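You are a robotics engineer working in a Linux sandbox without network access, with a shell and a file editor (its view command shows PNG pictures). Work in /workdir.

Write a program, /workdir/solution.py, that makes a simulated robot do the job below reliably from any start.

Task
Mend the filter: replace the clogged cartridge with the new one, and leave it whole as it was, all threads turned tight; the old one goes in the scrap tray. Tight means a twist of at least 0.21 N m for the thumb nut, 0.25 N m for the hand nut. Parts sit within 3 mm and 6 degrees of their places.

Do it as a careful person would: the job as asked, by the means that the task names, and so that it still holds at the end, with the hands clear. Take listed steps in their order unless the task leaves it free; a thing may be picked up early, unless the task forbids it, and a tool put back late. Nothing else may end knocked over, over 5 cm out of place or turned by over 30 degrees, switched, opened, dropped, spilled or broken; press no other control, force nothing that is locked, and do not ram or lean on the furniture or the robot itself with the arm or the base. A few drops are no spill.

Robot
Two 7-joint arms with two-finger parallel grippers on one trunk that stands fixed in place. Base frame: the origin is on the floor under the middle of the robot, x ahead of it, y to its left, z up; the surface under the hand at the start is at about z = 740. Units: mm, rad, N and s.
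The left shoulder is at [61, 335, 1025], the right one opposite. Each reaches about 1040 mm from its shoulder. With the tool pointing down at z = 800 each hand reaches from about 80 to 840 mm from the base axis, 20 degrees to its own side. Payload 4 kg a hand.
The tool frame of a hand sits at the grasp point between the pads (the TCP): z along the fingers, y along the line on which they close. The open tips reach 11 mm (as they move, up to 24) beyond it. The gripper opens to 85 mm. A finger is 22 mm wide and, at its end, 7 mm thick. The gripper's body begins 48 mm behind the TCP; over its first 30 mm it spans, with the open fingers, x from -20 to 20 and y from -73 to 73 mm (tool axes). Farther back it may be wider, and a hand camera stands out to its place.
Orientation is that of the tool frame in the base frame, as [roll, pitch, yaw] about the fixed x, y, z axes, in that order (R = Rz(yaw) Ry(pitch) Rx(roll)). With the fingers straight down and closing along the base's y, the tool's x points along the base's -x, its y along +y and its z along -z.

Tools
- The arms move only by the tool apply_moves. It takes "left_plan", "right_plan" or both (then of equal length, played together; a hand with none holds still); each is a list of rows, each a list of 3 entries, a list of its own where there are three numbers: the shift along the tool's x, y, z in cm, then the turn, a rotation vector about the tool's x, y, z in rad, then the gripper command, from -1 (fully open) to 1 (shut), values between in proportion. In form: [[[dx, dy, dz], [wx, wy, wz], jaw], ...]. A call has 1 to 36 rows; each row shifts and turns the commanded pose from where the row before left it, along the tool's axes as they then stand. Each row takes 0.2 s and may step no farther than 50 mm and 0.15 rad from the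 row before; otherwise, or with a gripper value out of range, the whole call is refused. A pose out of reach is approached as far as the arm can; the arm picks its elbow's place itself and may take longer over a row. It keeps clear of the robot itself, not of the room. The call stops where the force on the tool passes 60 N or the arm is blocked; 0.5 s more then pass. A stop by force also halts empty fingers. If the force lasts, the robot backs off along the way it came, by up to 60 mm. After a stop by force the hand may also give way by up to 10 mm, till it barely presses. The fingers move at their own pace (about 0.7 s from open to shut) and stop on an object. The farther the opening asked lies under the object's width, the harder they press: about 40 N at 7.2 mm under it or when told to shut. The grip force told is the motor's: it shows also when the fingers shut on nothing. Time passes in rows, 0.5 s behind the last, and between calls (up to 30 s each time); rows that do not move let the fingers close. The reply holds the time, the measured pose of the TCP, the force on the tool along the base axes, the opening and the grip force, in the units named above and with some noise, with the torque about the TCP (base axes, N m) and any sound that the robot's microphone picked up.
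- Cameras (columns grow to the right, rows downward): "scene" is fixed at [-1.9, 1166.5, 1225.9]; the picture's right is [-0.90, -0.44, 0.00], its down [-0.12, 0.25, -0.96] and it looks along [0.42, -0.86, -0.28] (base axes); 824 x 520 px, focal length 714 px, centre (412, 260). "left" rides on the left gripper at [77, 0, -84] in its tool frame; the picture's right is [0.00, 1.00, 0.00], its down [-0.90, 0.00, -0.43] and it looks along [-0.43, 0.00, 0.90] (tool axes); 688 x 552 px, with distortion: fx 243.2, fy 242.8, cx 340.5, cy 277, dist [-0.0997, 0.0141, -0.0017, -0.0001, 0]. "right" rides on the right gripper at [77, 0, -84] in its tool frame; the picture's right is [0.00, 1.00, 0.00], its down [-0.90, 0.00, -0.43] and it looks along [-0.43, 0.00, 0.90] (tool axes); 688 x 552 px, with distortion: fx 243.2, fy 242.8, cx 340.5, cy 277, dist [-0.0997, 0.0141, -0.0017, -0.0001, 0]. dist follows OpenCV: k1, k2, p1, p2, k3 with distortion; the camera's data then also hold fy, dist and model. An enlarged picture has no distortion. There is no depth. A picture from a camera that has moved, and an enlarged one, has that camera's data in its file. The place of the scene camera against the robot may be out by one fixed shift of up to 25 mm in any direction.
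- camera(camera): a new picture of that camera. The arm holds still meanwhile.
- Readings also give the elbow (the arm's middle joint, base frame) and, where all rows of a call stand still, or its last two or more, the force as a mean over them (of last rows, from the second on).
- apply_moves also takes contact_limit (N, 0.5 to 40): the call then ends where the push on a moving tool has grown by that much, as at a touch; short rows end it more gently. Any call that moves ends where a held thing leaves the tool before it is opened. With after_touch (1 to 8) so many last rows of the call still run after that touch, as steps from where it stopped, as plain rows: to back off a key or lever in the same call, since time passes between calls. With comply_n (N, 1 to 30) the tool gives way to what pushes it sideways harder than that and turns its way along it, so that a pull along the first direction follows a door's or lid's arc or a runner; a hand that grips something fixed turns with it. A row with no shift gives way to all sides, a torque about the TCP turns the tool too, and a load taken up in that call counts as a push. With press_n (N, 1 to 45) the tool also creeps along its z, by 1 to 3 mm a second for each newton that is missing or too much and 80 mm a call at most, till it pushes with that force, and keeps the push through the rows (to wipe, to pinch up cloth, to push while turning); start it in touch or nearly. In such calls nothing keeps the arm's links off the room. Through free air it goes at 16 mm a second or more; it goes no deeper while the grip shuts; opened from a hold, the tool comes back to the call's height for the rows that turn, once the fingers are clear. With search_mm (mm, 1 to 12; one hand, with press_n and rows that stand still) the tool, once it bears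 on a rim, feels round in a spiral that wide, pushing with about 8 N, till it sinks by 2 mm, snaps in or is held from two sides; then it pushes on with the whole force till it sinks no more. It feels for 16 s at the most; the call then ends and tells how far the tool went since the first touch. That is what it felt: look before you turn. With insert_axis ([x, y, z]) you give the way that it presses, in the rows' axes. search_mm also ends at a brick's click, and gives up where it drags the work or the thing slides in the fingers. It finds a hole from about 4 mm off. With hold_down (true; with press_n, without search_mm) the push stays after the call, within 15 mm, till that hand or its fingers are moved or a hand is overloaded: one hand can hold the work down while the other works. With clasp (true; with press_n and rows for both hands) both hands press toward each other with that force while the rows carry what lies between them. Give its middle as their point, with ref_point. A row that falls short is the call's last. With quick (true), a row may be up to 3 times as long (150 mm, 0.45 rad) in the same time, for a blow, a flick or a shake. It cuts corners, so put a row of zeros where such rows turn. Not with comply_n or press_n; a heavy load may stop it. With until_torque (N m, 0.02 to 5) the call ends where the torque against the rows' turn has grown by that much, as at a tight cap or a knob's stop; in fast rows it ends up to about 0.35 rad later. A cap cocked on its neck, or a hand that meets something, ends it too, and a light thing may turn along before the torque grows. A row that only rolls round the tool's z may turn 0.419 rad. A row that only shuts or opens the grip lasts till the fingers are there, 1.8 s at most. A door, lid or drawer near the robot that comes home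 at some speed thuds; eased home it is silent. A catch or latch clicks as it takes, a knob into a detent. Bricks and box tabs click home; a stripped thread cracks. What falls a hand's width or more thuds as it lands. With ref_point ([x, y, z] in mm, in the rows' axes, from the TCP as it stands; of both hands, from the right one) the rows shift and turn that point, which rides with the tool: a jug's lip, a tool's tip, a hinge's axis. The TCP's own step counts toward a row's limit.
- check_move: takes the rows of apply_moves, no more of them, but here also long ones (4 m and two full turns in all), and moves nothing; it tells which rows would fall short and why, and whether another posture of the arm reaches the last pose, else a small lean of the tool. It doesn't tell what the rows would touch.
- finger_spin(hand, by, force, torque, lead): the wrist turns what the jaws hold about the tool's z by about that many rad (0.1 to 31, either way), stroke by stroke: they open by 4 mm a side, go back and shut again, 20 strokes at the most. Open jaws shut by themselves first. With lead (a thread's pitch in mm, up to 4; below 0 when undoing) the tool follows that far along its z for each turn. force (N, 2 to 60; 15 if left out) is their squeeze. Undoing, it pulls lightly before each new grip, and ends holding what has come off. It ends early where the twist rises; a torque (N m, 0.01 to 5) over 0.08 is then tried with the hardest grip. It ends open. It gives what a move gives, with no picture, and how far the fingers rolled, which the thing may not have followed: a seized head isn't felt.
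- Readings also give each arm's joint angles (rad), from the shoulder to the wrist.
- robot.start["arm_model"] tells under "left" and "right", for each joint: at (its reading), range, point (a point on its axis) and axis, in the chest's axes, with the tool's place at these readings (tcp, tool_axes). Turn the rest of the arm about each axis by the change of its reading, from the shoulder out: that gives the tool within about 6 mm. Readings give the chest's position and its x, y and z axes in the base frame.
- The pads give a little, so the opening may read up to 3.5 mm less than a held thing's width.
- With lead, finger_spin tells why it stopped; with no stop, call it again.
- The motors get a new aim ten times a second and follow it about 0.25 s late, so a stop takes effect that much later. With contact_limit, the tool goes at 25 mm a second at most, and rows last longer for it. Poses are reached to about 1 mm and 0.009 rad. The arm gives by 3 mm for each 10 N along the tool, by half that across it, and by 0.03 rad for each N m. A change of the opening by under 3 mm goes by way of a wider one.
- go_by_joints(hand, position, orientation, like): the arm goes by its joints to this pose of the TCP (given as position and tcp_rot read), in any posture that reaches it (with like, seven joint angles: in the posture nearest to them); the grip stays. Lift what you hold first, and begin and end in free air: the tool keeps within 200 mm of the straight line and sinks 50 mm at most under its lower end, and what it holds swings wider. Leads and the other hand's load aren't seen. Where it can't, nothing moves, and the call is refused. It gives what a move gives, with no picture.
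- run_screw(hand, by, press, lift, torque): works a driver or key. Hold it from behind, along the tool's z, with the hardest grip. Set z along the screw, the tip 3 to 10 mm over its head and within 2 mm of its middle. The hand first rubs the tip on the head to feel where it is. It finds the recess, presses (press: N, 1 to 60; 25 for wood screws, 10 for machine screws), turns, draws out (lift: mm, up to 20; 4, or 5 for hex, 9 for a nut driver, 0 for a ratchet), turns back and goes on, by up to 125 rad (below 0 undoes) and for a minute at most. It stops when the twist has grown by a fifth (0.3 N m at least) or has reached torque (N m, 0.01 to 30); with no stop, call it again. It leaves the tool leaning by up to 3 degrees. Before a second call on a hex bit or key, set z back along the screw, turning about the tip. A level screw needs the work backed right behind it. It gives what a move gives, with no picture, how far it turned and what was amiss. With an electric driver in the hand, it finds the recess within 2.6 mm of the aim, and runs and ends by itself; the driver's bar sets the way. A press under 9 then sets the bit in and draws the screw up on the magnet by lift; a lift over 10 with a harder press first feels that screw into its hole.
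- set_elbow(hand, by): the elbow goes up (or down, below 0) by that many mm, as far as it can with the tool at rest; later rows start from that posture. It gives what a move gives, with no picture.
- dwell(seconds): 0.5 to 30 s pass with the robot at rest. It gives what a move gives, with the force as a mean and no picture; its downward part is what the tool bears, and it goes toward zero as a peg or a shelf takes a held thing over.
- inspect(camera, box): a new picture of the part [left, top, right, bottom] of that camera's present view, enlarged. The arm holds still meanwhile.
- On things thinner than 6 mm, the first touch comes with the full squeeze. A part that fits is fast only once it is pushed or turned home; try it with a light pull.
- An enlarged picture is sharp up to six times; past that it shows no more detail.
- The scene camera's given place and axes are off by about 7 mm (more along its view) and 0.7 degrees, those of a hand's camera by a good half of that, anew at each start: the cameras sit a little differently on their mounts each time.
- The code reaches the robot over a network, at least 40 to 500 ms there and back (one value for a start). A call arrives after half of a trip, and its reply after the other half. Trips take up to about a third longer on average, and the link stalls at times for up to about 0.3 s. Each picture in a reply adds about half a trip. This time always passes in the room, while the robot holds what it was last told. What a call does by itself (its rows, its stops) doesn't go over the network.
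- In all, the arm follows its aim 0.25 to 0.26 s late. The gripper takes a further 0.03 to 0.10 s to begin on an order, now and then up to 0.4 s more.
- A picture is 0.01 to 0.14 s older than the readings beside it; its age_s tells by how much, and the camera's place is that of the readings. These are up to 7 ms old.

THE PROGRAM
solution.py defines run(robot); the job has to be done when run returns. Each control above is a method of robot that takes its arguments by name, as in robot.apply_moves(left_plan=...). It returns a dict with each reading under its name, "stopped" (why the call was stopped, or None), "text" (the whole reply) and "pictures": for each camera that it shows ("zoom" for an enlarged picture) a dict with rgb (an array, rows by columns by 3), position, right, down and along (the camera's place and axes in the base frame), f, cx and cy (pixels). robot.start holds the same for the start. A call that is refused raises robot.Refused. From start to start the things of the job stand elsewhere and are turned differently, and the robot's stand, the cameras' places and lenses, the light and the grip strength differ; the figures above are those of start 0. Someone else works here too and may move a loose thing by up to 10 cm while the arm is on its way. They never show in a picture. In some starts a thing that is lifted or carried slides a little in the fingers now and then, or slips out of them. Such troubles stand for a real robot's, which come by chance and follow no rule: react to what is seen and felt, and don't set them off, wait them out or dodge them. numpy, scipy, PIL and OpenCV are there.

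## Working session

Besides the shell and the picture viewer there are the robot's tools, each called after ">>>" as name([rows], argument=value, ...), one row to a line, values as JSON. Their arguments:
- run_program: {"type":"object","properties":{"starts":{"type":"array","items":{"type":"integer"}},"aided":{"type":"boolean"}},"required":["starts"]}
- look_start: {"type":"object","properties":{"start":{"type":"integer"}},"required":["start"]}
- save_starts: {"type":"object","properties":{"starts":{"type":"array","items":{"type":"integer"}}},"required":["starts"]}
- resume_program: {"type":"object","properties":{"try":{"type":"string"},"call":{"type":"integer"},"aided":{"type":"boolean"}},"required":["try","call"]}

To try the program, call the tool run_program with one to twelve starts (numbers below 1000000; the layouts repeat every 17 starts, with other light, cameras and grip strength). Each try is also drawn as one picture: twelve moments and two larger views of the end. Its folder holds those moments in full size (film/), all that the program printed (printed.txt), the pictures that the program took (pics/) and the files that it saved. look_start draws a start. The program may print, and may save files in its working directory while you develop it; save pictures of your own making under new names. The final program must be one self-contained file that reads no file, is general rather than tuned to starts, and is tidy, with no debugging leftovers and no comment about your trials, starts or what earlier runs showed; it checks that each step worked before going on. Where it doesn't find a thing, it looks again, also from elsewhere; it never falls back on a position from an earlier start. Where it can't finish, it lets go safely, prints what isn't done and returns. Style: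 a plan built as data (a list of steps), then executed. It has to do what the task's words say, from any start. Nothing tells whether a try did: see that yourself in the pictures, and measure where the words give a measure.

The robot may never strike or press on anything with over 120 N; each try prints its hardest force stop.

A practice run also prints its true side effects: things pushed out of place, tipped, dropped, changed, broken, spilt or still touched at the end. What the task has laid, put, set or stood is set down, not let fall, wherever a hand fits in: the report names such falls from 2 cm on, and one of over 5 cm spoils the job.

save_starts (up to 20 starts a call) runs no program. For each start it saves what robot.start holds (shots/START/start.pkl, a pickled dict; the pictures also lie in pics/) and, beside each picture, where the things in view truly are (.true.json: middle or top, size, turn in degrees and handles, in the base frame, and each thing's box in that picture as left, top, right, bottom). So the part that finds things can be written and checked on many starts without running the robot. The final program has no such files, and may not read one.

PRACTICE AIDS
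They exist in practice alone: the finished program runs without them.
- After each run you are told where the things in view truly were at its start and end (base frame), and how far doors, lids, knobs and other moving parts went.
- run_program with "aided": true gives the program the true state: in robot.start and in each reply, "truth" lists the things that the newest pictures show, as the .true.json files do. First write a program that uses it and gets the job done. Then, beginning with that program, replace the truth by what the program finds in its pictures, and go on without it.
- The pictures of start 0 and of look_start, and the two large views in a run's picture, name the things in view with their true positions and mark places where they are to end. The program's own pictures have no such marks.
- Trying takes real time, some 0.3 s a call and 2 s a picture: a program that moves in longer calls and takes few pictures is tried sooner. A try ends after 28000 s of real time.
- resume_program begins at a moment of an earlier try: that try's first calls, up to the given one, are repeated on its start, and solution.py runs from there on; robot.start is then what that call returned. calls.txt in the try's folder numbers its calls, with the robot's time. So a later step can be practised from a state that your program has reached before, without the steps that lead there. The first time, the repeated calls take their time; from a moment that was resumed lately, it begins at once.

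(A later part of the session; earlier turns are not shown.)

```bash
cd /workdir && sed -n 470,943p src/30_job.py
```

```text
        self.hands[other].stow()
        hand.go(hand.reachable([*hand.aim[:2], HIGH + 75]))
        hand.unwind()
        middle = guesses[0] if guesses else np.array([450.0, 0.0])
        for x, y in ((-40, 430), (-200, 200), (0, 200), (0, -240), (0, 0)):
            views.append(self.look_down_on(middle + [x, y * hand.outward], HIGH + 50))
        self.bare = functools.reduce(np.logical_or, [view.bare for view in views])
        for guess in filter_places(views, self.bare):
            if self.measure_rod(guess):
                break
        else:
            raise Trouble("the filter is not to be seen")
        self.inlet = self.bar_yaw(self.look_down_on(self.axis), self.axis)
        self.facing = aligned(self.inlet, hand.easy_heading(self.axis))
        self.tray = tray_place(views)
        score = np.max([loose_places(view, NEW, self.bare)[0] for view in views], axis=0) * ~disc(self.axis, 110)
        self.places[NEW] = MAP[peak(score * (0.15 + ring_mean(islands(self.bare), 0, NEW.face / CELL)))]

    def lay_out(self):
        """Make sure of the new cartridge, and choose where the other parts are to stand meanwhile."""
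        self.bare |= disc(self.find(NEW)[0].xy, 45.0)
        for part in (COVER, BAR, HAND_NUT, THUMB_NUT, WASHER):
            self.choose_spot(part)
        NOTE("survey", self.axis, math.degrees(self.inlet), self.tray, self.places.values(), [(p.name, xy) for p, xy in self.spots.items()])

    def measure_rod(self, guess):
        """See the hand nut from several sides: that gives the rod's place and the camera's mount."""
        hand = self.hand
        foot = TABLE + HAND_NUT.seat
        top = foot + HAND_NUT.height
        self.look_down_on(guess)
        fit = self.sight(HAND_NUT, guess, foot, reach=25.0)
        if not fit:
            return False
        sightings = []
        for swing, behind, rise in ROD_STANDS:
            heading = hand.easy_heading(fit.xy) + swing
            hand.go(hand.reachable([*(fit.xy + behind * unit(heading)), top + rise]), heading, hold=2)
            view = self.look_closely(fit.xy, top, 42.0)
            seen = locate(view, HAND_NUT, fit.xy, top, reach=18.0)
            if seen:
                sightings.append((view, seen.points))
        if len(sightings) < 5:
            return False
        mount, axis, scatter = calibrate(sightings, top, HAND_NUT.face, fit.xy)
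        NOTE("calibrated", mount.round(4), axis.round(2), round(scatter, 2), len(sightings))
        if scatter < 0.4:
            self.mount, self.axis = mount, axis
        return scatter < 0.4

    def unscrew(self, part):
        if part not in self.fitted:
            return
        hand = self.hand
        down = self.clear_spot(part, hand.easy_heading(self.axis) + SWING)
        self.find_filter()
        easy = hand.easy_heading(self.axis)
        self.follow(part, self.grip(part, self.axis, self.foot(part), easy - SWING))
        for _ in range(12):
            self.stroke(part, easy + SWING)
            if self.raised[part] > part.travel - 0.5 * part.lead and not self.still_threaded():
                hand.set_jaw(0.0)
                self.draw_off(part)
                return self.put_down(part, down)
            self.raised[part] = min(self.raised[part], part.travel)
            self.wind_back(part, easy - SWING)
        self.let_go(part)
        raise Trouble(f"the {part.name} does not come off")

    def take_off(self, part):
        if part not in self.fitted:
            return
        down = self.clear_spot(part, self.seat(part)[1])
        self.find_filter()
        xy, heading = self.seat(part)
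        self.follow(part, self.grip(part, xy, self.foot(part), heading if part is BAR else down))
        self.draw_off(part)
        self.put_down(part, down)

    def scrap(self, part):
        if not self.scrapped:
            self.set_in_tray(part)
        view = self.find_tray()
        self.scrapped = tray_is_filled(view, *self.tray)
        if not self.scrapped:
            raise Lost(part, "is not in the tray")

    def set_in_tray(self, part):
        """Stand a part in the tray: in its middle, or nearer to the shoulder where the tray is far off."""
        hand = self.hand
        self.find_tray()
        middle, yaw = self.tray
        heading = hand.easy_heading(middle)
        sides = turn([0.0, 0.0, yaw])[:2, :2]
        heights = [TRAY_FLOOR + part.grip, TRAY_FLOOR + part.grip + 55]
        for inward in np.linspace(0, 60, 7):
            xy = middle + sides @ np.clip(inward * unit(heading) @ sides, [-36, -22], [36, 22])
            lean = self.lean_for(xy, heading, heights)
            if lean == 0:
                break
        if lean is None:
            raise Trouble("the scrap tray is out of reach")
        NOTE("tray", middle, xy, lean)
        if part in self.fitted:
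            self.find_filter()
            self.grip(part, self.seat(part)[0], self.foot(part), self.seat(part)[1])
            self.draw_off(part)
        else:
            self.pick_up(part, heading)
        heading = heading if lean else hand.heading
        over = [*(xy - 35 * math.sin(lean) * unit(heading)), heights[1]]
        self.carry(over, heading, lean)
        self.lower()
        if hand.pos[2] > heights[0] + 12.0:
            raise Trouble(f"the {part.name} met something over the tray's floor")
        self.places[part], self.scrapped = xy, True
        self.let_go(part, 50.0)

    def put_on(self, part):
        """Set a part on the filter. One that fell into its place is lifted and seated anew."""
        if part in (BAR, NEW):
            self.find_filter()
        xy, heading = self.seat(part)
        if part in self.fitted:
            self.grip(part, xy, self.foot(part), heading)
            self.draw_off(part)
        else:
            self.pick_up(part, heading)
        self.slide_on(part, heading if part in (BAR, NEW) else self.hand.heading)
        self.let_go(part)
        self.confirm(part)

    def screw_on(self, part):
        hand = self.hand
        easy = hand.easy_heading(self.axis)
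        if part in self.fitted:
            self.grip(part, self.axis, self.foot(part), easy + SWING, squeeze=5.0)
        else:
            self.pick_up(part, easy + 1.5)
            self.slide_on(part, hand.heading)
            hand.set_jaw(part.width - 5)
            hand.go(hand.aim, easy + SWING)
        hand.to_height(hand.aim[2] - 1.5)
        caught = False
        for count in range(14):
            if not self.stroke(part, easy - SWING, until_torque=0.12) and self.raised[part] < 1.5 * part.lead:
                break
            caught = caught or self.still_threaded()
            if not caught:
                self.raised[part] = part.travel
                if count == 3:
                    self.draw_off(part)
                    self.lost.add(part)
                    raise Trouble(f"the {part.name} does not catch its thread")
                hand.to_height(self.foot(part) + part.grip, step=3, contact_limit=5)
            self.raised[part] = max(self.raised[part], 0.0)
            self.wind_back(part, easy + SWING)
            if not caught:
                hand.to_height(hand.aim[2] - 1.5)
        self.raised[part] = 0.0
        self.wind_back(part, easy)
        tight = any(hand.tighten(part) for _ in range(3))
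        self.let_go(part)
        self.confirm(part)
        if not tight:
            raise Trouble(f"the {part.name} is not tight")

    def look_over(self):
        """See that the old cartridge is still in the tray and the hand nut on the filter."""
        self.scrap(OLD)
        self.find_filter()

    def stand_back(self):
        self.hover(self.axis + [-60.0, 260.0 * self.hand.outward])

    # ------------------------------------------------------------ when a step fails

    def rise(self):
        """Bring the empty hand up, with the elbow upright."""
        hand = self.hand
        hand.go(hand.reachable([*hand.aim[:2], max(hand.aim[2], HIGH)], hand.heading, hand.lean))
        hand.aim = hand.reachable(hand.aim)
        hand.unwind()

    def free_hand(self):
        """Let go of a part on the filter; stand any other on the table."""
        hand, part = self.hand, self.hand.load
        if part in self.fitted:
            self.let_go(part)
        elif part:
            self.lost.add(part)
            if part not in self.spots:
                self.choose_spot(part)
            self.put_down(part, hand.heading)
        else:
            hand.set_jaw(hand.width + 14)

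    def track_down(self, part, near):
        """Search the table and the filter for a part. Gives its piece's middle and axes, and the way to its top."""
        seat, seat_height = self.seat(part)[0], TABLE + part.seat + part.travel
        in_place = [np.array([*seat, seat_height + part.height - part.piece / 2])] if math.dist(near, seat) < 40 else []
        outside = self.axis + [0.0, 400.0 * self.hand.outward]
        rounds = ((near, 1.0, 0.55), (self.axis, 2.2, 0.5), (self.axis, -2.2, 0.45), (outside, 2.2, 0.45))
        views, tried, best = [], [], (0.0,)
        for middle, spread, enough in rounds:
            views += [self.look_down_on(xy, HIGH + 50) for xy in middle + spread * TRIANGLE]
            self.bare |= functools.reduce(np.logical_or, [view.bare for view in views])
            relief = self.known_relief()
            covered = newly_covered(views, relief, self.bare)
            guesses = in_place + fallen_places(views, part, relief, self.bare, near)
            for guess in [guess for guess in guesses if all(math.dist(guess, other) > 20 for other in tried)][:5]:
                tried.append(guess)
                on_seat = math.dist(guess[:2], seat) < 12
                floor = seat_height if on_seat else np.median(relief[disc(guess[:2], part.width / 2)])
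                score, *pose = self.examine(part, guess, floor)
                score += 0.15 * covered[disc(pose[0][:2], part.radius)].any()
                NOTE("   fitted", part.name, guess, floor, round(score, 2), pose[0], pose[2])
                best = max(best, (score, *pose), key=lambda fit: fit[0])
                if score > 0.72:
                    break
            if best[0] > enough:
                return best[1:]
        raise Trouble(f"the {part.name} is not to be seen")

    def examine(self, part, guess, floor):
        """Look closely at a place from three sides: how well the part fits there, its pose and the way to its top."""
        views = []
        for shift in TRIANGLE:
            self.hover(guess[:2] + shift, max(HIGH, guess[2] + 200))
            views.append(self.look_closely(guess[:2], guess[2], part.radius + part.height / 2 + 24))
        score, middle, axes = fit_pose(views, part, guess, floor)
        return score, middle, axes, top_end(views, part, middle, axes)

    def upside_down(self, part, middle):
        top = middle[2] + part.piece / 2
        self.hover(middle[:2], max(top + 150, HIGH - 80))
        return shows_mark(self.look_closely(middle[:2], top, part.face + 12), part, middle[:2], top)

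    def all_round(self, xy):
        return self.hand.easy_heading(xy) + np.linspace(-2.4, 2.4, 41)

    def holds(self, part, middle, axes, up):
        """The ways to hold a fallen part: the heading, the point between the jaws and the width there."""
        lengthwise = axes[:, 0] if part is BAR else up
        way = math.atan2(lengthwise[1], lengthwise[0])
        slack = max(np.abs(corners(part) @ axes.T @ lengthwise).max() - 15.0, 0.0)
        on_end = abs(lengthwise[2]) > (0.8 if part is WASHER else 0.99)
        holds = [(heading, middle + slide * lengthwise, part.width)
                 for heading in (self.all_round(middle) if on_end else (way, way + math.pi))
                 for slide in np.unique(np.linspace(-slack, slack, 5))]
        if abs(up[2]) < 0.2 and part not in (BAR, COVER):
            holds += [(way + side * math.pi / 2, middle + up * part.pip / 2, part.height + part.pip)
                      for side in (-1, 1)]
        holds = [(self.hand.within_range(middle, heading), point, width) for heading, point, width in holds]
        return [hold for hold in holds if abs(hold[0] - self.hand.easy_heading(middle)) < SWING]

    def pose_cost(self):
        """A function that tells how awkward a pose is; infinitely so where the hand would touch or fall short."""
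        hand, relief = self.hand, self.relief()
        reliefs = np.dstack([grown(relief, margin) for margin in (0.0, 3.0, 12.0)])

        def cost(skin, tcp, heading, lean, gap=0.5, swing=0.0):
            points = tcp + skin @ tool_axes(heading, lean).T
            touches, tight, near = (points[:, 2:] - map_values(reliefs, points[:, :2])).min(axis=0) < gap
            if touches or any(hand.stretch(tcp + [0, 0, rise], heading, lean) for rise in (0, 60)):
                return math.inf
            return lean ** 2 + 0.3 * abs(abs(heading - hand.easy_heading(tcp)) - swing) + 8 * tight + near

        return cost

    def plan_regrip(self, part, middle, axes, up):
        """How to take a fallen part and set it on its spot as near to upright as may be.

        Gives the width to close on, the two poses of the hand and the way that the part's top will then point, or None.
        """
        spot, cost, piece = self.spots[part], self.pose_cost(), corners(part) @ axes.T
        options = []
        pad = [(across, 0.0, depth) for across in (-7.0, 0.0, 7.0) for depth in (6.0, 12.0, 16.0, 19.0)]
        for (heading, between, width), lean, point in itertools.product(
                self.holds(part, middle, axes, up), np.radians(range(-60, 50, 5)), pad):
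            tool, skin = tool_axes(heading, lean), hand_skin(min(width + 10, 85.0))
            tcp = between - tool @ point
            held = (middle - tcp) @ tool
            over_body = (skin - held) @ (up @ tool) + part.piece / 2
            if held[2] + (piece @ tool[:, 2]).min() < -24 or (part is COVER and over_body.min() < 1.0):
                continue
            grip = (tcp, heading, lean)
            grip_cost = cost(skin, *grip) + np.abs(point).sum() / 20 + math.dist(between, middle) / 60
            grip_cost += sum(10.0 * np.exp(-math.dist(tcp, at) / 25 - 2 * math.hypot(heading - way, lean - tip))
                             for at, way, tip in self.balked)
            if grip_cost == math.inf:
                continue
            tilt = math.atan2(up[:2] @ unit(heading), up[2])
            pitches = (0.0,) if part is BAR else (0.0, math.pi / 2, -math.pi / 2)
            ends = [(lean + wrap(tilt - pitch), pitch, 5 * abs(pitch)) for pitch in pitches]
            for end_lean, pitch, price in ends if width == part.width else [(lean, None, 20.0)]:
                rest = part.height - part.piece / 2 if pitch == 0 else part.radius
                if -1.14 < end_lean < 0.88 and rest + ((skin - held) @ tool_axes(0.0, end_lean)[2]).min() > -2.0:
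                    options.append((grip_cost + end_lean ** 2 + price, width, grip, skin, held, end_lean, rest, pitch))
        for _, width, grip, skin, held, lean, rest, pitch in sorted(options, key=lambda option: option[0]):
            ends = [([*spot, TABLE + rest] - tool_axes(heading, lean) @ held, heading, lean)
                    for heading in self.all_round(spot)]
            costs = [cost(skin, *end, -2.5, abs(pitch or 0.0)) for end in ends]
            if min(costs) < math.inf:
                end = ends[np.argmin(costs)]
                return width, grip, end, tool_axes(*end[1:]) @ (up @ tool_axes(*grip[1:]))
        return None

    def regrip(self, part, width, grip, end):
        """Take a fallen part in one pose of the hand and set it down in another."""
        hand = self.hand
        hand.jaw = jaw_for(width + 10)
        self.balked.append(grip)
        self.travel(grip[0] + [0, 0, 60], *grip[1:])
        hand.settle(1.0)
        hand.to_height(grip[0][2] + 30, step=5, contact_limit=8)
        hand.settle()
        hand.to_height(grip[0][2], step=5, contact_limit=6)
        NOTE("   at part", hand.pos - grip[0], hand.stopped)
        if hand.aim[2] > grip[0][2] + 4.0:
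            raise Trouble(f"the fingers met something over the {part.name}")
        hand.set_jaw(0.0, 2)
        NOTE("   shut", hand.width)
        if abs(hand.width - width) > 4.0:
            raise Trouble(f"the fingers did not close on the {part.name}")
        if not hand.to_height(hand.aim[2] + 15, step=4, contact_limit=12):
            raise Trouble(f"the {part.name} is caught")
        self.balked.clear()
        hand.take(part)
        self.carry(end[0] + [0, 0, GAP], *end[1:], margin=45.0)
        self.yaws[part] += end[1] - grip[1]
        self.lower()
        NOTE("   set down", hand.pos - end[0])
        self.let_go(part)

    def way_out(self, part, middle, axes):
        """The shift that takes a fallen part farthest from what is next to it, without rolling it."""
        relief = self.relief()
        level = (relief < middle[2] + (corners(part) @ axes[2]).min() + 4.0) & (self.bare | (relief > TABLE))
        room = cv2.distanceTransform(level.astype(np.uint8), cv2.DIST_L2, 5)
        rolls = part is not BAR and abs(axes[2, 2]) < 0.5
        ways = math.atan2(axes[1, 2], axes[0, 2]) + np.arange(0, math.tau, math.pi if rolls else 0.3)
        paths = np.linspace(0.0, DRAG * unit(ways).T, 6)
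        return np.array([*paths[-1, np.argmax(map_values(room, middle[:2] + paths).sum(axis=0))], 0.0])

    def drag(self, part, middle, axes, shift):
        """Set the shut fingertips on a part that they do not fit round, and draw it along."""
        hand, cost = self.hand, self.pose_cost()
        top = middle + [0.0, 0.0, (corners(part) @ axes[2]).max()]
        poses = [(top - TIPS * tool_axes(heading, lean)[:, 2], heading, lean)
                 for heading in self.all_round(middle) for lean in np.radians(range(-20, 25, 5))]
        costs = [sum(cost(hand_skin(0.0), at, *way) for at in (tcp, tcp + shift)) for tcp, *way in poses]
        if part is COVER or math.dist(middle[:2], self.axis) < BOWL_RADIUS or min(costs) == math.inf:
            raise Trouble(f"the hand cannot get at the {part.name}")
        tcp, *way = poses[np.argmin(costs)]
        NOTE("   drag", tcp, np.degrees(way), shift)
        hand.jaw = jaw_for(2.0)
        self.travel(tcp + [0, 0, 60], *way)
        hand.settle(1.0)
        if not hand.to_height(tcp[2] - 8.0, step=4, contact_limit=2):
            hand.to_height(hand.aim[2] - 1.0, hold=2)
            NOTE("   on it", hand.pos - tcp, hand.force)
            hand.move(hand.aim + shift, step=4, contact_limit=8)
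        NOTE("   dragged", hand.pos - tcp, hand.force, hand.stopped)
        hand.to_height(hand.aim[2] + 60, step=20)

    def retrieve(self, part):
        """Find a part that got away. Unless it fell where it belongs, stand it on a free place."""
        if part in self.fitted:
            self.fitted.remove(part)
        near, expected = self.places.pop(part, self.hand.aim[:2]), np.zeros(3)
        with contextlib.suppress(Trouble):
            self.find_filter()
        for _ in range(7):
            middle, axes, up = self.track_down(part, near)
            near, foot = middle[:2], middle[2] + part.piece / 2 - part.height
            self.yaws[part] = aligned(math.atan2(axes[1, 0], axes[0, 0]), self.yaws[part])
            standing = abs(up[2]) > 0.96 and foot > TABLE - 8
            if standing:
                up = np.array([0.0, 0.0, -1.0 if part.mark and self.upside_down(part, middle) else 1.0])
            elif up @ expected < -0.7:
                up = -up
            NOTE("   found", part.name, middle, up)
            if standing and up[2] > 0:
                self.raised[part] = float(np.clip(foot - TABLE - part.seat, 0.0, part.travel))
                if (abs(foot - self.foot(part)) < 3.0 and np.linalg.norm(near - self.seat(part)[0]) < 4.0
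                        and (part is not BAR or abs(axes[:2, 0] @ unit(self.inlet)) > 0.997)):
                    self.fitted.append(part)
                    break
                if abs(foot - TABLE) < 3.5 and self.relief()[disc(near, part.radius + 30)].max() <= TABLE:
                    self.places[part] = near
                    self.spots.pop(part, None)
                    break
            self.clear_spot(part, self.hand.heading)
            plan = self.plan_regrip(part, middle, axes, up)
            in_tray = self.tray and map_values(slab(*self.tray, TRAY_SIZE[:2]), near) and middle[2] < TRAY_FLOOR + 42
            if part is OLD and in_tray and (self.balked or not plan):
                self.places[part], self.scrapped = near, True
                break
            if plan:
                width, grip, end, expected = plan
                NOTE("   regrip", width, grip[0], np.degrees(grip[1:]), end[0], np.degrees(end[1:]), expected)
                self.regrip(part, width, grip, end)
                near = self.spots[part]
            else:
                self.drag(part, middle, axes, self.way_out(part, middle, axes))
            self.rise()
        else:
            raise Trouble(f"the {part.name} could not be stood up")
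        self.lost.remove(part)

    def recover(self):
        """After a step has failed: empty the hand, and see where things are."""
        self.free_hand()
        self.rise()
        for stray in list(self.lost):
            self.retrieve(stray)
        if self.axis is not None:
            self.find_filter()

    def give_up(self):
        """Set down what the hand holds, and bring it clear."""
        for action in (self.free_hand, self.free_hand, self.rise):
            try:
                action()
            except self.faults as trouble:
                print(f"leaving off: {trouble}")

    def attempt(self, action, part):
        """Do a step, picking up after what goes wrong. False where it could not be done."""
        for count in range(ATTEMPTS):
            NOTE("STEP", action, part and part.name)
            try:
                if count:
                    self.recover()
                elif self.axis is not None:
                    self.rise()
                getattr(self, action)(*([part] if part else []))
                return True
            except self.faults as trouble:
                NOTE("TROUBLE", trouble)
                print(f"{action}: {trouble}")
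                if isinstance(trouble, Lost):
                    self.lost.add(trouble.part)
        return False


PLAN = [
    ("survey", None),
    ("lay_out", None),
    ("unscrew", HAND_NUT),
    ("take_off", WASHER),
    ("take_off", COVER),
    ("unscrew", THUMB_NUT),
    ("take_off", BAR),
    ("scrap", OLD),
    ("put_on", NEW),
    ("put_on", BAR),
    ("screw_on", THUMB_NUT),
    ("put_on", COVER),
    ("put_on", WASHER),
    ("screw_on", HAND_NUT),
    ("look_over", None),
    ("stand_back", None),
]


def run(robot):
    job = Job(robot)
    for index, (action, part) in enumerate(PLAN):
        if not job.attempt(action, part):
            job.give_up()
            print("Not done:", "; ".join(f"{step} {thing.name}" if thing else step for step, thing in PLAN[index:]))
            return
```

```bash
cd /workdir && cat src/10_hand.py src/22_fallen.py; cat build.sh; cat dev/pf.py; cat dev/ed.py
```

```text
# ---------------------------------------------------------------- the arms

def wrap(angle):
    return (angle + math.pi) % (2 * math.pi) - math.pi


def aligned(yaw, near):
    """Of the two ways along a line, the one that is nearer to another way."""
    return near + wrap(2 * (yaw - near)) / 2


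def unit(angle):
    return np.array([np.cos(angle), np.sin(angle)])


def turn(vector):
    return Rotation.from_rotvec(vector).as_matrix()


def tool_axes(heading, lean=0.0):
    """Fingers down and the camera looking along `heading`; a lean tips the fingers that way too."""
    c, s = math.cos(heading), math.sin(heading)
    return np.array([[-c, -s, 0.0], [-s, c, 0.0], [0.0, 0.0, -1.0]]) @ turn([0.0, -lean, 0.0])


@functools.cache
def hand_skin(opening):
    """Points that fill out the fingers, links, body, wrist and fittings of a hand, in its own axes."""
    jaw = opening / 2
    boxes = [((-11, 11), (jaw, jaw + 8), (-20, 23)), ((-14, 14), (jaw, jaw + 30), (-45, -22)),
             ((-20, 20), (0, 70), (-95, -48)), ((-40, 40), (0, 40), (-310, -100)), ((-54, -32), (0, 17), (-126, -86)),
             ((62, 95), (0, 17), (-120, -87)), ((40, 76), (0, 45), (-165, -140))]
    half = [point for box in boxes
            for point in itertools.product(*(np.linspace(low, high, 2 + int((high - low) / 14)) for low, high in box))]
    return np.concatenate([half, np.multiply(half, [1, -1, 1])])


def jaw_for(opening):
    return float(np.clip(1.0 - opening / 42.5, -1.0, 1.0))


class Hand:
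    """One arm. It keeps its aim as a place, a heading that is not wrapped, and a lean.

    Where the robot has tipped the tool out of that aim, `askew` holds by how much, and the next move takes it out.
    """

    def __init__(self, robot, side):
        self.robot, self.side = robot, side
        self.model = robot.start["arm_model"][side]
        self.chest = np.array(robot.start["chest position"], float)
        shoulder, elbow, wrist = np.array(self.model["point"])[1::2]
        self.shoulder = self.chest + shoulder
        self.outward = math.copysign(1.0, shoulder[1])
        self.length = np.linalg.norm(wrist - self.model["tcp"])
        upper, lower = self.links = np.linalg.norm(elbow - shoulder), np.linalg.norm(wrist - elbow)
        folded = np.linalg.norm([upper, 0.0] + lower * unit(self.model["range"][3][1]))
        self.span = (folded + 20.0, upper + lower - 15.0)
        self.jaw, self.load, self.snug = -1.0, None, 0.0
        self.read(robot.start)
        self.heading, self.lean = self.measured_heading(), 0.0
        self.aim_here()

    def read(self, reply):
        key = self.side + "_"
        self.pos = np.array(reply[key + "position"], float)
        self.rot = Rotation.from_euler("xyz", reply[key + "tcp_rot"]).as_matrix()
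        self.joints = np.array(reply[key + "joint angles"], float)
        self.width = reply[key + "gripper_width"]
        self.force = np.array(reply.get(key + "mean force", reply[key + "wrist_force"]), float)
        self.twist = reply[key + "torque"][2]
        self.stopped = reply["stopped"]

    def measured_heading(self):
        return math.atan2(-self.rot[0, 1], self.rot[1, 1])

    def miss_turn(self):
        """The turn from the aim to how the tool stands."""
        return Rotation.from_matrix(tool_axes(self.heading, self.lean).T @ self.rot).as_rotvec()

    def aim_here(self):
        self.heading += wrap(self.measured_heading() - self.heading)
        self.aim, self.askew = self.pos.copy(), self.miss_turn()

    def easy_heading(self, xy):
        """The heading that leaves the wrist in the middle of its range."""
        return math.atan2(self.shoulder[1] - xy[1], self.shoulder[0] - xy[0]) % (2 * math.pi)

    def within_range(self, xy, heading):
        easy = self.easy_heading(xy)
        return easy + wrap(heading - easy)

    def stretch(self, pos, heading=0.0, lean=0.0):
        """By how much a pose is too far from the shoulder or, below zero, too near."""
        along = tool_axes(heading, lean)[:, 2]
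        wrist = pos - self.length * along - self.shoulder
        distance, (upper, lower) = np.linalg.norm(wrist), self.links
        if not self.span[0] <= distance <= self.span[1]:
            return distance - np.clip(distance, *self.span)
        at_wrist = math.acos((distance ** 2 + lower ** 2 - upper ** 2) / (2 * distance * lower))
        slope = math.asin(wrist[2] / distance) - at_wrist
        forearm = [*(math.cos(slope) * unit(math.atan2(wrist[1], wrist[0]))), math.sin(slope)]
        return float(along @ forearm < math.cos(self.model["range"][5][1] - 0.07))

    def reachable(self, pos, heading=0.0, lean=0.0):
        """The nearest place at the same height that the arm reaches."""
        pos = np.array(pos, float)
        for _ in range(100):
            stretch = self.stretch(pos, heading, lean)
            if not stretch:
                break
            pos[:2] += math.copysign(4.0, stretch) * unit(self.easy_heading(pos))
        return pos

    def by_joints(self, pos, rot, like):
        self.read(self.robot.go_by_joints(
            hand=self.side, position=[float(v) for v in pos], like=[float(v) for v in like],
            orientation=Rotation.from_matrix(rot).as_euler("xyz").tolist()))

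    def unwind(self):
        """In free air, bring the elbow upright and the wrist to the middle of its range."""
        heading = self.easy_heading(self.aim)
        self.by_joints(self.aim, tool_axes(heading), [wrap(math.pi - heading), 0.2, 0.0, 1.5, 0.0, 1.45, 0.0])
        self.heading, self.lean, self.askew = heading, 0.0, np.zeros(3)

    def posed(self, joints):
        """Where the joints and the TCP would be at these angles, and the tool's axes."""
        rot, shift, points = np.eye(3), self.chest, []
        for axis, point, angle in zip(self.model["axis"], self.model["point"], joints - self.model["at"]):
            points.append(shift + rot @ point)
            step = turn(np.array(axis) * angle)
            shift, rot = shift + rot @ (point - step @ point), rot @ step
        return np.array([*points, shift + rot @ self.model["tcp"]]), rot @ np.array(self.model["tool_axes"]).T

    def stow(self):
        """Raise the arm in front of its own shoulder, out of the other arm's way and clear of the scene camera."""
        camera = self.robot.start["pictures"]["scene"]["position"]

        def clearance(joints):
            points = self.posed(joints)[0]
            return min(np.linalg.norm(np.linspace(points[:-1], points[1:]) - camera, axis=2).min(), 200.0)

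        joints = max((np.array([*posture, np.clip(self.joints[6], -2.6, 2.6)]) for posture in STOWED), key=clearance)
        points, rot = self.posed(joints)
        self.by_joints(points[-1], rot, joints)

    def still(self, count=1):
        return [[[0.0, 0.0, 0.0], [0.0, 0.0, 0.0], self.jaw]] * count

    def play(self, rows, **options):
        for first in range(0, len(rows), 36):
            self.read(self.robot.apply_moves(**{self.side + "_plan": rows[first:first + 36]}, **options))
            if self.stopped:
                break

    def take(self, part):
        self.load, self.snug = part, self.width

    def check_load(self):
        if self.load and self.width < self.snug - 3.5:
            part, self.load = self.load, None
            raise Lost(part, "slipped out of the fingers")

    def move(self, pos, heading=None, lean=None, step=40.0, hold=0, **options):
        """A straight move. False where it ended early; the aim is then where it got to."""
        shift = np.array(pos, float) - self.aim
        swing = 0.0 if heading is None else heading - self.heading
        tip = 0.0 if lean is None else lean - self.lean
        angle = math.hypot(swing, tip) + np.linalg.norm(self.askew)
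        count = max(1, math.ceil(np.linalg.norm(shift) / step), math.ceil(angle / 0.145))
        frames = [tool_axes(self.heading + swing * share, self.lean + tip * share) @ turn(self.askew * (1 - share))
                  for share in np.linspace(0, 1, count + 1)]
        rows = [[(a.T @ shift / count / 10).tolist(), Rotation.from_matrix(a.T @ b).as_rotvec().tolist(), self.jaw]
                for a, b in zip(frames, frames[1:])]
        self.play(rows + self.still(hold), **options)
        done = 1.0
        if self.stopped and abs(swing) * 60.0 > np.linalg.norm(shift):
            done = np.clip(0.5 + wrap(self.measured_heading() - self.heading - swing / 2) / swing, 0.0, 1.0)
        elif self.stopped and shift @ shift > 0.01:
            done = np.clip((self.pos - self.aim) @ shift / (shift @ shift), 0.0, 1.0)
        self.aim, self.heading, self.lean = self.aim + shift * done, self.heading + swing * done, self.lean + tip * done
        self.askew = self.askew * (1 - done)
        astray = (np.linalg.norm(self.pos - self.aim) > 10.0
                  or abs(wrap(self.measured_heading() - self.heading)) > 0.1)
        if astray:
            self.aim_here()
        self.check_load()
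        return not (self.stopped or astray)

    def go(self, pos, heading=None, lean=None, **options):
        """A straight move through free air."""
        if self.move(pos, heading, lean, **options):
            return
        if self.stopped:
            raise Trouble(f"the hand did not get to {np.round(pos)}: {self.stopped}")
        raise OutOfReach(f"the hand does not reach {np.round(pos)}")

    def to_height(self, z, **options):
        return self.move([self.aim[0], self.aim[1], z], **options)

    def settle(self, tolerance=0.4):
        """Take out what the arm misses its aim by."""
        goal, self.askew = tool_axes(self.heading, self.lean), np.zeros(3)
        for _ in range(5):
            miss, twist = self.aim - self.pos, -self.miss_turn()
            askew = np.linalg.norm(twist) > 0.008
            if np.linalg.norm(miss[:2]) < tolerance and abs(miss[2]) < 2 * tolerance and not askew:
                return
            if np.linalg.norm(miss) > 25 or np.linalg.norm(twist) > 0.14:
                raise Trouble("the arm does not reach its aim")
            self.play([[(goal.T @ miss * 0.08).tolist(), (twist * 0.8 * askew).tolist(), self.jaw]] + self.still())
            self.check_load()

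    def set_jaw(self, opening, wait=1):
        self.jaw = jaw_for(opening)
        self.play(self.still(wait))

    def feel_in(self):
        """Feel round for the hole under the held part, and push the part on."""
        self.play(self.still(), press_n=8.0, search_mm=4.0)
        self.aim_here()
        self.check_load()

    def tighten(self, part):
        """Turn a nut until the twist is reached. True where it was."""
        self.load = None
        reply = self.robot.finger_spin(hand=self.side, by=4.0, force=20.0, torque=part.twist, lead=part.lead)
        self.read(reply)
        self.aim_here()
        self.heading, self.jaw = self.within_range(self.aim, self.heading), jaw_for(self.width)
        NOTE("tighten", reply["text"][-150:].replace("\n", " | "), self.heading - self.easy_heading(self.aim))
        return "rose to the torque" in reply["text"]


# ---------------------------------------------------------------- seeing a part that fell

WAYS = np.exp(1j * np.arange(48) * math.tau / 48)


def newly_covered(views, relief, bare):
    """The cells of the table that were free and that the views now show covered, though nothing known stands there."""
    seen = sum(view.seen for view in views)
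    covered = sum(view.seen & ~view.bare for view in views)
    free = bare & (grown(relief, 9.0) <= TABLE)
    return binary_opening(free & (seen >= 2) & (covered >= 0.75 * seen), np.ones((3, 3)))


def fallen_places(views, part, relief, bare, near):
    """Where a part that fell may lie, the likeliest first: spots of its colour, above all on newly covered table."""
    size = np.abs(corners(part)).max() / CELL
    covered = newly_covered(views, relief, bare)
    highest = grown(relief, 21.0) + part.height + part.width
    levels = TABLE + np.array([10.0, 25.0, 40.0, 60.0, 85.0, 105.0, 120.0, 140.0, 165.0])
    scores = []
    for z in levels:
        total, count = 0.0, 0
        for view in views:
            likeness, seen = view.colour(part.colour, MAP, z)
            spot = ring_mean(likeness, 0, size) - ring_mean(likeness, size + 1, size + 5)
            whole = ring_mean(seen, 0, size + 5) > 0.99
            total, count = total + np.sqrt(np.maximum(spot, 0)) * whole, count + whole
        scores.append(total / np.maximum(count, 2) * (z < highest))
    level = levels[np.argmax(scores, axis=0)]
    within, round_it = ring_mean(covered, 0, size + 2), ring_mean(covered, size + 5, size + 10)
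    likely = np.maximum(ramp(within, 0.0, 0.4), 0.6 * (bare | (grown(relief, 30.0) > TABLE)))
    score = likely * np.max(scores, axis=0) + 0.25 * (within - round_it)
    score *= 0.6 + 0.4 * np.exp(-np.linalg.norm(MAP - near, axis=2) / 150.0)
    return [np.array([*MAP[cell], level[cell]]) for cell in best_cells(score, MAP, 20, 40.0, 0.05)]


@functools.cache
def corners(part):
    """Points round both ends of the piece that a part is gripped by, about the middle of that piece."""
    rim = [(way.real * part.width / 2, way.imag * part.width / 2) for way in WAYS[::2]]
    if part is BAR:
        rim = [(x * along, y * across) for along, across in ((49, 8), (45, 12)) for x in (-1, 1) for y in (-1, 1)]
    return np.array([(x, y, end * part.piece / 2) for x, y in rim for end in (-1, 1)])


def silhouettes(view, part, middles, axes):
    """For each pose, pixels round the piece's silhouette and the way out at each, as complex numbers."""
    points = middles[:, None] + corners(part) @ axes.transpose(0, 2, 1)
    u, v, _ = view.project(points[..., :2], points[..., 2])
    centre = (u + 1j * v).mean(axis=1, keepdims=True)
    arms = u + 1j * v - centre
    lengthwise = np.exp(1j * np.angle(arms @ corners(part)[:, 0 if part is BAR else 2]))[:, None]
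    support = ((arms / lengthwise)[..., None] / WAYS).real.max(axis=1)
    rays = np.exp(1j * np.angle(WAYS.real * max(part.piece / part.width, 1 + 2 * (part is BAR)) + 1j * WAYS.imag))
    reach = support[:, None] / np.maximum((rays[:, None] / WAYS).real, 1e-3)
    return centre + lengthwise * rays * reach.min(axis=2), lengthwise * WAYS[reach.argmin(axis=2)]


def pose_scores(view, part, middles, axes, gap):
    """How well each pose's silhouette parts the part's colour from what is round it, judged `gap` to either side."""
    edge, out = silhouettes(view, part, middles, axes)
    out *= gap * view.picture["f"] / np.linalg.norm(middles[0] - view.place)
    inner, outer = (cv2.remap(view.tones, at.real.astype(np.float32), at.imag.astype(np.float32), cv2.INTER_LINEAR,
                              borderMode=cv2.BORDER_REPLICATE) for at in (edge - out, edge + out))
    within, without = (COLOURS[part.colour](*np.moveaxis(tones - view.table_tones, -1, 0)) for tones in (inner, outer))
    contrast = np.tanh(np.linalg.norm(inner - outer, axis=2) / 0.15)
    return (contrast * ramp(within, -1.0, 1.0) + np.tanh(2 * (within - without))).mean(axis=1) / 2


def breed_pose(views, part, middle, axes, resting):
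    """The score, middle and axes of the best pose near a given one. A resting pose only slides and spins."""
    random = np.random.default_rng(0)
    loose = float(not resting)
    freedom = np.array([[[0.7, 0.7, 1.2 * loose]], [np.array([loose, loose, 1.0]) * 0.8 / np.abs(corners(part)).max()]])
    middles, axes = np.array([middle], float), np.array([axes])
    for spread in np.geomspace(6.0, 0.25, 22):
        parents = np.arange(120) % len(middles)
        change = random.normal(size=(2, len(parents), 3)) * spread * freedom
        change[:, :len(middles)] = 0.0
        middles, axes = middles[parents] + change[0], turn(change[1]) @ axes[parents]
        scores = np.mean([pose_scores(view, part, middles, axes, 0.6 + spread) for view in views], axis=0)
        best = np.argsort(-scores)[:8]
        middles, axes = middles[best], axes[best]
    return scores.max() - 0.12 * loose, middles[0], axes[0]


def fit_pose(views, part, guess, floor):
    """The score, middle and axes of the part's piece near a guess: standing or lying on a floor, or leaning somehow."""
    standing = (0.0, part.height - part.piece / 2)
    lying = standing if part is BAR else (math.pi / 2, part.radius)
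    starts = [(Rotation.from_euler("xyz", [roll, 0.0, math.radians(yaw)]).as_matrix(), floor + rest)
              for yaw, (roll, rest) in ((0, standing), (30, lying), (75, lying), (120, lying), (165, lying))]
    resting = max((breed_pose(views, part, [*guess[:2], z], axes, True) for axes, z in starts), key=lambda fit: fit[0])
    starts = [resting[1:]] + [(guess, axes) for axes, _ in starts]
    leaning = [breed_pose(views, part, *start, False) for start in starts]
    NOTE("   poses", round(resting[0], 2), [round(fit[0], 2) for fit in leaning])
    return max([resting, *leaning], key=lambda fit: fit[0])


def top_end(views, part, middle, axes):
    """The way from the foot of a fitted part to its top, as far as its shape tells."""
    if part.tell:
        width, piece, rise = part.tell
        ends = middle + np.outer([rise, -rise], axes[:, 2])
        other = replace(part, width=width, piece=piece)
        first, second = sum(pose_scores(view, other, ends, np.array([axes] * 2), 1.0) for view in views)
        NOTE("tell", first, second)
        return axes[:, 2] * math.copysign(1.0, first - second)
    return axes[:, 2] * math.copysign(1.0, axes[2, 2])


def shows_mark(view, part, xy, z):
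    """Whether a face shows the ring that is on the part's underside."""
    radii = part.mark + np.arange(-2.5, 2.5, 0.2)
    light = view.sample(xy + radii[:, None, None] * np.column_stack([WAYS.real, WAYS.imag]), z)[0][..., 0]
    NOTE("   mark", part.name, np.median(np.ptp(light, axis=0)))
    return np.median(np.ptp(light, axis=0)) > 0.22
#!/bin/sh
cd /workdir
if [ "$1" = dev ]; then cat src/*.py dev/harness.py > solution.py; else cat src/*.py | grep -v '^ *NOTE(' > solution.py; fi
python3 -c "import ast;ast.parse(open('solution.py').read())" && wc -l solution.py
exec(open('dev/load.py').read())
import time
PARTS={p.name:p for p in (HAND_NUT,WASHER,COVER,THUMB_NUT,BAR,OLD,NEW)}
def mk(r,run):
    v=View(loadpic(r['file']),r['rot'],r['mount'],rows=None if 'zoom' in r['file'] else 290)
    if 'zoom' in r['file']: v.table_tones=View(loadpic(f'runs/{run}/pics/000_left.png')).table_tones
    return v
def draw(views,part,m,a,size=260):
    out=[]
    for v in views:
        im=v.picture['rgb'].copy(); e,_=silhouettes(v,part,m[None],a[None])
        for p in e[0]: cv2.circle(im,(int(round(p.real)),int(round(p.imag))),2,(255,0,255),-1)
        out.append(cv2.resize(im,(size,size*4//5),interpolation=cv2.INTER_AREA))
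    return np.hstack(out)
def tracks(run):
    """yields (part, truth, wide views, zoom triples, relief)"""
    R=recs(run)
    for name,n0,n1,t,res,rel,n2 in pickle.load(open(f'runs/{run}/tracks.pkl','rb')):
        ns=[n for n in R if n0<n<=n2]
        wide=[n for n in ns if 'zoom' not in R[n]['file']]; zs=[n for n in ns if 'zoom' in R[n]['file']]
        yield dict(run=run,part=PARTS[name],t=t,wide=wide,zooms=[zs[i:i+3] for i in range(0,len(zs),3)],rel=rel,R=R,res=res)
def aim_of(vs):
    """the point that three zooms are centred on"""
    A=np.zeros((3,3));b=np.zeros(3)
    for v in vs:
        p=v.picture;h,w=p['rgb'].shape[:2]
        d=v.axes@np.array([(w/2-p['cx'])/p['f'],(h/2-p['cy'])/p.get('fy',p['f']),1]);d/=np.linalg.norm(d);P=np.eye(3)-np.outer(d,d);A+=P;b+=P@v.place
    return np.linalg.solve(A,b)
def sub(p,a,b):
    s=open(p).read(); assert s.count(a)==1,(p,a,s.count(a)); open(p,'w').write(s.replace(a,b))
D='src/00_head.py';H='src/10_hand.py';S='src/20_sight.py';F='src/22_fallen.py';J='src/30_job.py'
```

```bash
cd /workdir && cat dev/load.py; ls runs | head -100; ls runs/028_start200/pics | head -30; cat runs/028_start200/calls.txt | head -30; df -h /workdir | tail -1
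```

```text
import sys,glob;sys.path.insert(0,'dev')
from v0 import *
for f in sorted(glob.glob('src/*.py')): exec(compile(open(f).read(),f,'exec'))
NOTE=lambda *a:None
002_start10
003_start0
004_start0
004_start1
004_start2
004_start3
005_start0
006_start0
007_start0
008_start0
009_start0
009_start10
009_start11
009_start12
009_start14
009_start2
009_start4
009_start5
009_start7
009_start9
010_start2
010_start4
011_start2
012_start2
013_start0
013_start1
013_start11
013_start14
013_start15
013_start2
013_start3
013_start5
013_start7
013_start9
014_start0
014_start15
014_start5
015_start1
015_start5
016_start17
016_start18
016_start2
016_start20
016_start22
016_start23
016_start25
016_start27
016_start30
016_start33
016_start4
016_start7
017_start18
017_start2
017_start20
017_start23
017_start27
017_start30
017_start33
017_start4
017_start40
017_start41
017_start42
017_start43
018_start0
019_start0
019_start1
019_start11
019_start3
019_start5
019_start9
020_start44
020_start45
020_start46
020_start47
020_start48
020_start49
020_start50
020_start51
020_start52
020_start53
020_start54
020_start55
021_start55
021_start56
021_start57
021_start58
021_start59
021_start60
021_start61
021_start62
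021_start63
021_start64
021_start65
021_start66
022_start100
022_start101
022_start102
022_start103
022_start104
022_start105
000_left.json
000_left.png
000_right.json
000_right.png
000_scene.json
000_scene.png
007_left.json
007_left.png
011_left.json
011_left.png
015_left.json
015_left.png
019_left.json
019_left.png
022_left.json
022_left.png
025_left.json
025_left.png
026_zoom.json
026_zoom.png
028_zoom.json
028_zoom.png
030_zoom.json
030_zoom.png
033_zoom.json
033_zoom.png
035_zoom.json
035_zoom.png
038_zoom.json
038_zoom.png
1 3.6 s go_by_joints
2 4.4 s apply_moves
3 12.6 s go_by_joints
4 15.6 s apply_moves
5 17.6 s apply_moves
6 17.7 s camera
7 19.8 s apply_moves
8 21.0 s apply_moves
9 21.1 s camera
10 23.6 s apply_moves
11 25.5 s apply_moves
12 25.7 s camera
13 28.5 s apply_moves
14 29.7 s apply_moves
15 29.8 s camera
16 32.5 s apply_moves
17 34.5 s apply_moves
18 34.6 s camera
19 36.7 s apply_moves
20 36.9 s camera
21 37.1 s inspect
22 38.4 s apply_moves
23 38.5 s inspect
24 40.3 s apply_moves
25 40.4 s inspect
26 44.4 s apply_moves
27 44.5 s inspect
28 46.0 s apply_moves
29 46.1 s inspect
30 52.7 s apply_moves
/dev/vda        252G  7.9G   74G  10% /
```

```bash
cd /workdir && cat runs/030_start330/log.txt | cut -c1-220 | tail -70; cat runs/030_start330/printed.txt | tail -20
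```

```text
[2464/1521] RECOVERED sealing washer (array([444., 425., 745.]), 0) in 26
[2477/1529]    see thumb nut [487.8 239.4] moved [0.2 0.4] err [-1.2  0.4] swell -0.01 share 1.00
[2481/1533]    see sealing washer [443.  425.9] moved [-1.  -0.1] err [-1.   0.9] swell -0.35 share 1.00
[2486/1536]    see sealing washer [443.1 425.5] moved [ 0.1 -0.4] err [-0.9  0.5] swell -0.19 share 1.00
[2501/1548] carry sealing washer [(20.5, 18), (62.5, 4), (192.5, 28)]
[2508/1555]    T held sealing washer [ -0.8   0.4 -20.6] tilt 0 foot -0.1
[2508/1555]    see sealing washer [488.2 238.4] moved [-0.3 -0.4] err [-0.8  0.4] swell -0.20 share 0.94
[2508/1555] hold sealing washer [0.06 0.47] (-0.2, np.float64(0.94)) 28.1
[2517/1561] lower sealing washer 890.9 [ 0.7 -0.7 -0.9] stopped in row 10 (left hand): the force on the tool changed by as much as 
[2520/1564]    T sealing washer [489.0, 238.0, 867.0] yaw -18.0 tilt 0
[2520/1564]    see sealing washer NONE
[2520/1564] TROUBLE the sealing washer does not sit in its place
[2520/1564] STEP put_on sealing washer
[2527/1571]    see thumb nut [488.1 238.4] moved [ 0.3 -1. ] err [-0.9 -0.6] swell -0.96 share 1.00
[2550/1589]    poses 0.27 [np.float32(0.77), np.float32(0.81), np.float32(0.81), np.float32(0.81), np.float32(0.77), np.float32(0.81)]
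[2550/1589]    fitted sealing washer [488.11 238.45 898.  ] 893.0 0.81 [488.04 238.92 866.53] [ 0.01 -0.07  1.  ]
[2550/1589] TRACKED sealing washer [488.04 238.92 866.53] up [ 0.01 -0.07  1.  ] err [-0.96  0.92 -0.47] tilt 0 from axis 1
[2550/1589]    found sealing washer [488.04 238.92 866.53] [0. 0. 1.]
[2556/1592]    regrip 28.0 [488.04 238.92 885.53] [167.29   0.  ] [441. 426. 764.] [193.41   0.  ] [0. 0. 1.]
[2569/1598]    at part [ 1.26 -0.32 -0.23] None
[2570/1599]    shut 27.1
[2572/1600] carry sealing washer [(192.5, 28), (146.5, 4), (104.5, 5), (62.5, 6), (20.5, 7)]
[2586/1612] lower sealing washer 738.4 [ 0.6 -0.1  1. ] stopped in row 6 (left hand): the force on the tool changed by as much as w
[2586/1612]    set down [ 0.6  0.2 -0.1]
[2596/1620]    T sealing washer [441.0, 426.0, 745.0] yaw 11.0 tilt 0
[2614/1635]    poses 0.95 [np.float32(0.85), np.float32(0.83), np.float32(0.86), np.float32(0.85), np.float32(0.85), np.float32(0.85)]
[2614/1635]    fitted sealing washer [441. 426. 750.] 740.0 1.1 [440.22 426.58 745.  ] [0. 0. 1.]
[2614/1635] TRACKED sealing washer [440.22 426.58 745.  ] up [0. 0. 1.] err [-0.78  0.58  0.  ] tilt 0 from axis 193
[2614/1635]    found sealing washer [440.22 426.58 745.  ] [0. 0. 1.]
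[2614/1635] RECOVERED sealing washer (array([441., 426., 745.]), 0) in 89
[2625/1643]    see thumb nut [487.5 239.1] moved [-0.6  0.6] err [-1.5  0.1] swell -0.01 share 1.00
[2629/1647]    see sealing washer [440.3 426.2] moved [-0.7  0.2] err [-0.7  0.2] swell -0.36 share 1.00
[2634/1650]    see sealing washer [440.3 426.2] moved [ 0.  -0.1] err [-0.7  0.2] swell -0.21 share 1.00
[2641/1655] carry sealing washer [(20.5, 16), (62.5, 6), (192.5, 28)]
[2648/1662]    T held sealing washer [ -0.4  -0.4 -20.3] tilt 1 foot 0.2
[2648/1662]    see sealing washer [487.4 238.7] moved [-0.2  0.1] err [-0.6 -0.3] swell -0.18 share 0.98
[2648/1662] hold sealing washer [ 0.17 -0.09] (-0.18, np.float64(0.98)) 28.1
[2657/1668] lower sealing washer 882.7 [ 0.2 -1.  -0.3] None
[2657/1668] TROUBLE the sealing washer did not go on
[2657/1668] FAILED put_on sealing washer (array([488., 239., 938.]), 1)
[2657/1668] carry sealing washer [(192.5, 28), (62.5, 7), (20.5, 15)]
[2667/1676] lower sealing washer 740.0 [-0.7 -0.5 -0.3] stopped in row 6 (left hand): the force on the tool changed by as much as w
[2670/1679]    T sealing washer [442.0, 426.0, 745.0] yaw 10.0 tilt 0
[2670/1679]    see sealing washer [440.7 426.1] moved [-0.3  0.1] err [-1.3  0.1] swell -0.19 share 1.00
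[2675/1682] STEP screw_on hand nut
[2683/1688]    see hand nut [553.6  45.1] moved [-10.4   3.1] err [-1.4  1.1] swell 0.08 share 1.00
[2687/1691]    see hand nut [554.   44.4] moved [ 0.4 -0.7] err [-1.   0.4] swell -0.02 share 1.00
[2703/1704] carry hand nut [(20.0, 21), (62.0, 1), (193.0, 28)]
[2712/1711]    T held hand nut [ -1.3  -0.1 -13.8] tilt 0 foot 0.2
[2712/1711]    see hand nut [487.2 238.5] moved [-0.6 -0.1] err [-1.8  0.5] swell 0.22 share 0.89
[2712/1711] hold hand nut [0.49 0.42] (0.22, np.float64(0.89)) 37.8
[2721/1717] lower hand nut 908.8 [ 0.5 -0.5  0.6] stopped in row 7 (left hand): the force on the tool changed by as much as w
[2735/1721] stroke 5.5 [ 0.53 -0.29  1.8 ] [ 4.2 -2.4  1.8] 0.04 2.13 None
[2737/1722] pull 930.5 2.8 [ 2.8  -2.49 -1.82] 37.8
[2738/1723] pull 930.5 5.6 [ 4.45 -3.13 -7.61] 37.8
[2758/1729] stroke 4.7 [ 0.73 -0.39  0.19] [1.1 1.2 0.4] 0.02 2.13 None
[2778/1734] stroke 3.9 [ 0.43 -0.49 -0.11] [-0.1 -2.7  0.6] 0.04 2.14 None
[2796/1738] stroke 3.1 [ 0.93 -0.39  1.38] [ 2.  -2.4  0.2] 0.03 2.13 None
[2816/1744] stroke 2.3 [ 0.13 -0.49  0.98] [0.3 1.5 0.5] -0.04 2.13 None
[2835/1749] stroke 1.5 [-0.07 -0.89  1.07] [-0.2 -0.8  0.5] -0.03 2.14 None
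[2853/1753] stroke 0.7 [ 0.93 -0.09  1.67] [ 3.7 -1.8  0.1] 0.05 2.13 None
[2869/1758] stroke 0.3 [ 1.43 -0.39  0.56] [-0.8  1.1  0.7] -0.17 -0.09 stopped in row 19 (left hand): the torque grew by the amount asked; the com
[2886/1763]    stopped: the twist at the wrist rose to the torque asked for
[2886/1763] tighten xes: [[1.0, 0.0, 0.0], [0.0, 1.0, 0.0], [0.0, 0.0, 1.0]] | fingers rolled: 0.192 | strokes: 2 | stopped: the twist at the wrist rose to the torque asked for -0.35583333407232853
[2889/1766]    T hand nut [488.0, 239.0, 913.0] yaw -27.0 tilt 0
[2889/1766]    see hand nut [487.8 239. ] moved [ 0.3 -0.1] err [-0.2 -0. ] swell -0.00 share 1.00
[2889/1766] STEP look_over None
[2901/1775]    see hand nut [487.7 239. ] moved [-0.1  0. ] err [-0.3  0. ] swell 0.03 share 1.00
[2901/1775] STEP stand_back None
[2908/1779] END
take_off: the sealing washer slipped out of the fingers
take_off: the filter cover slipped out of the fingers
take_off: the clamp bar slipped out of the fingers
scrap: the clogged cartridge slipped out of the fingers
put_on: the new cartridge slipped out of the fingers
put_on: the filter cover does not stand on the table
put_on: the filter cover does not stand on the table
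put_on: the filter cover does not stand on the table
put_on: the filter cover does not stand on the table
put_on: the filter cover does not stand on the table
put_on: the filter cover does not stand on the table
put_on: the sealing washer did not go on
put_on: the sealing washer slipped out of the fingers
put_on: the sealing washer did not go on
put_on: the sealing washer did not go on
put_on: the sealing washer does not sit in its place
put_on: the sealing washer did not go on
```

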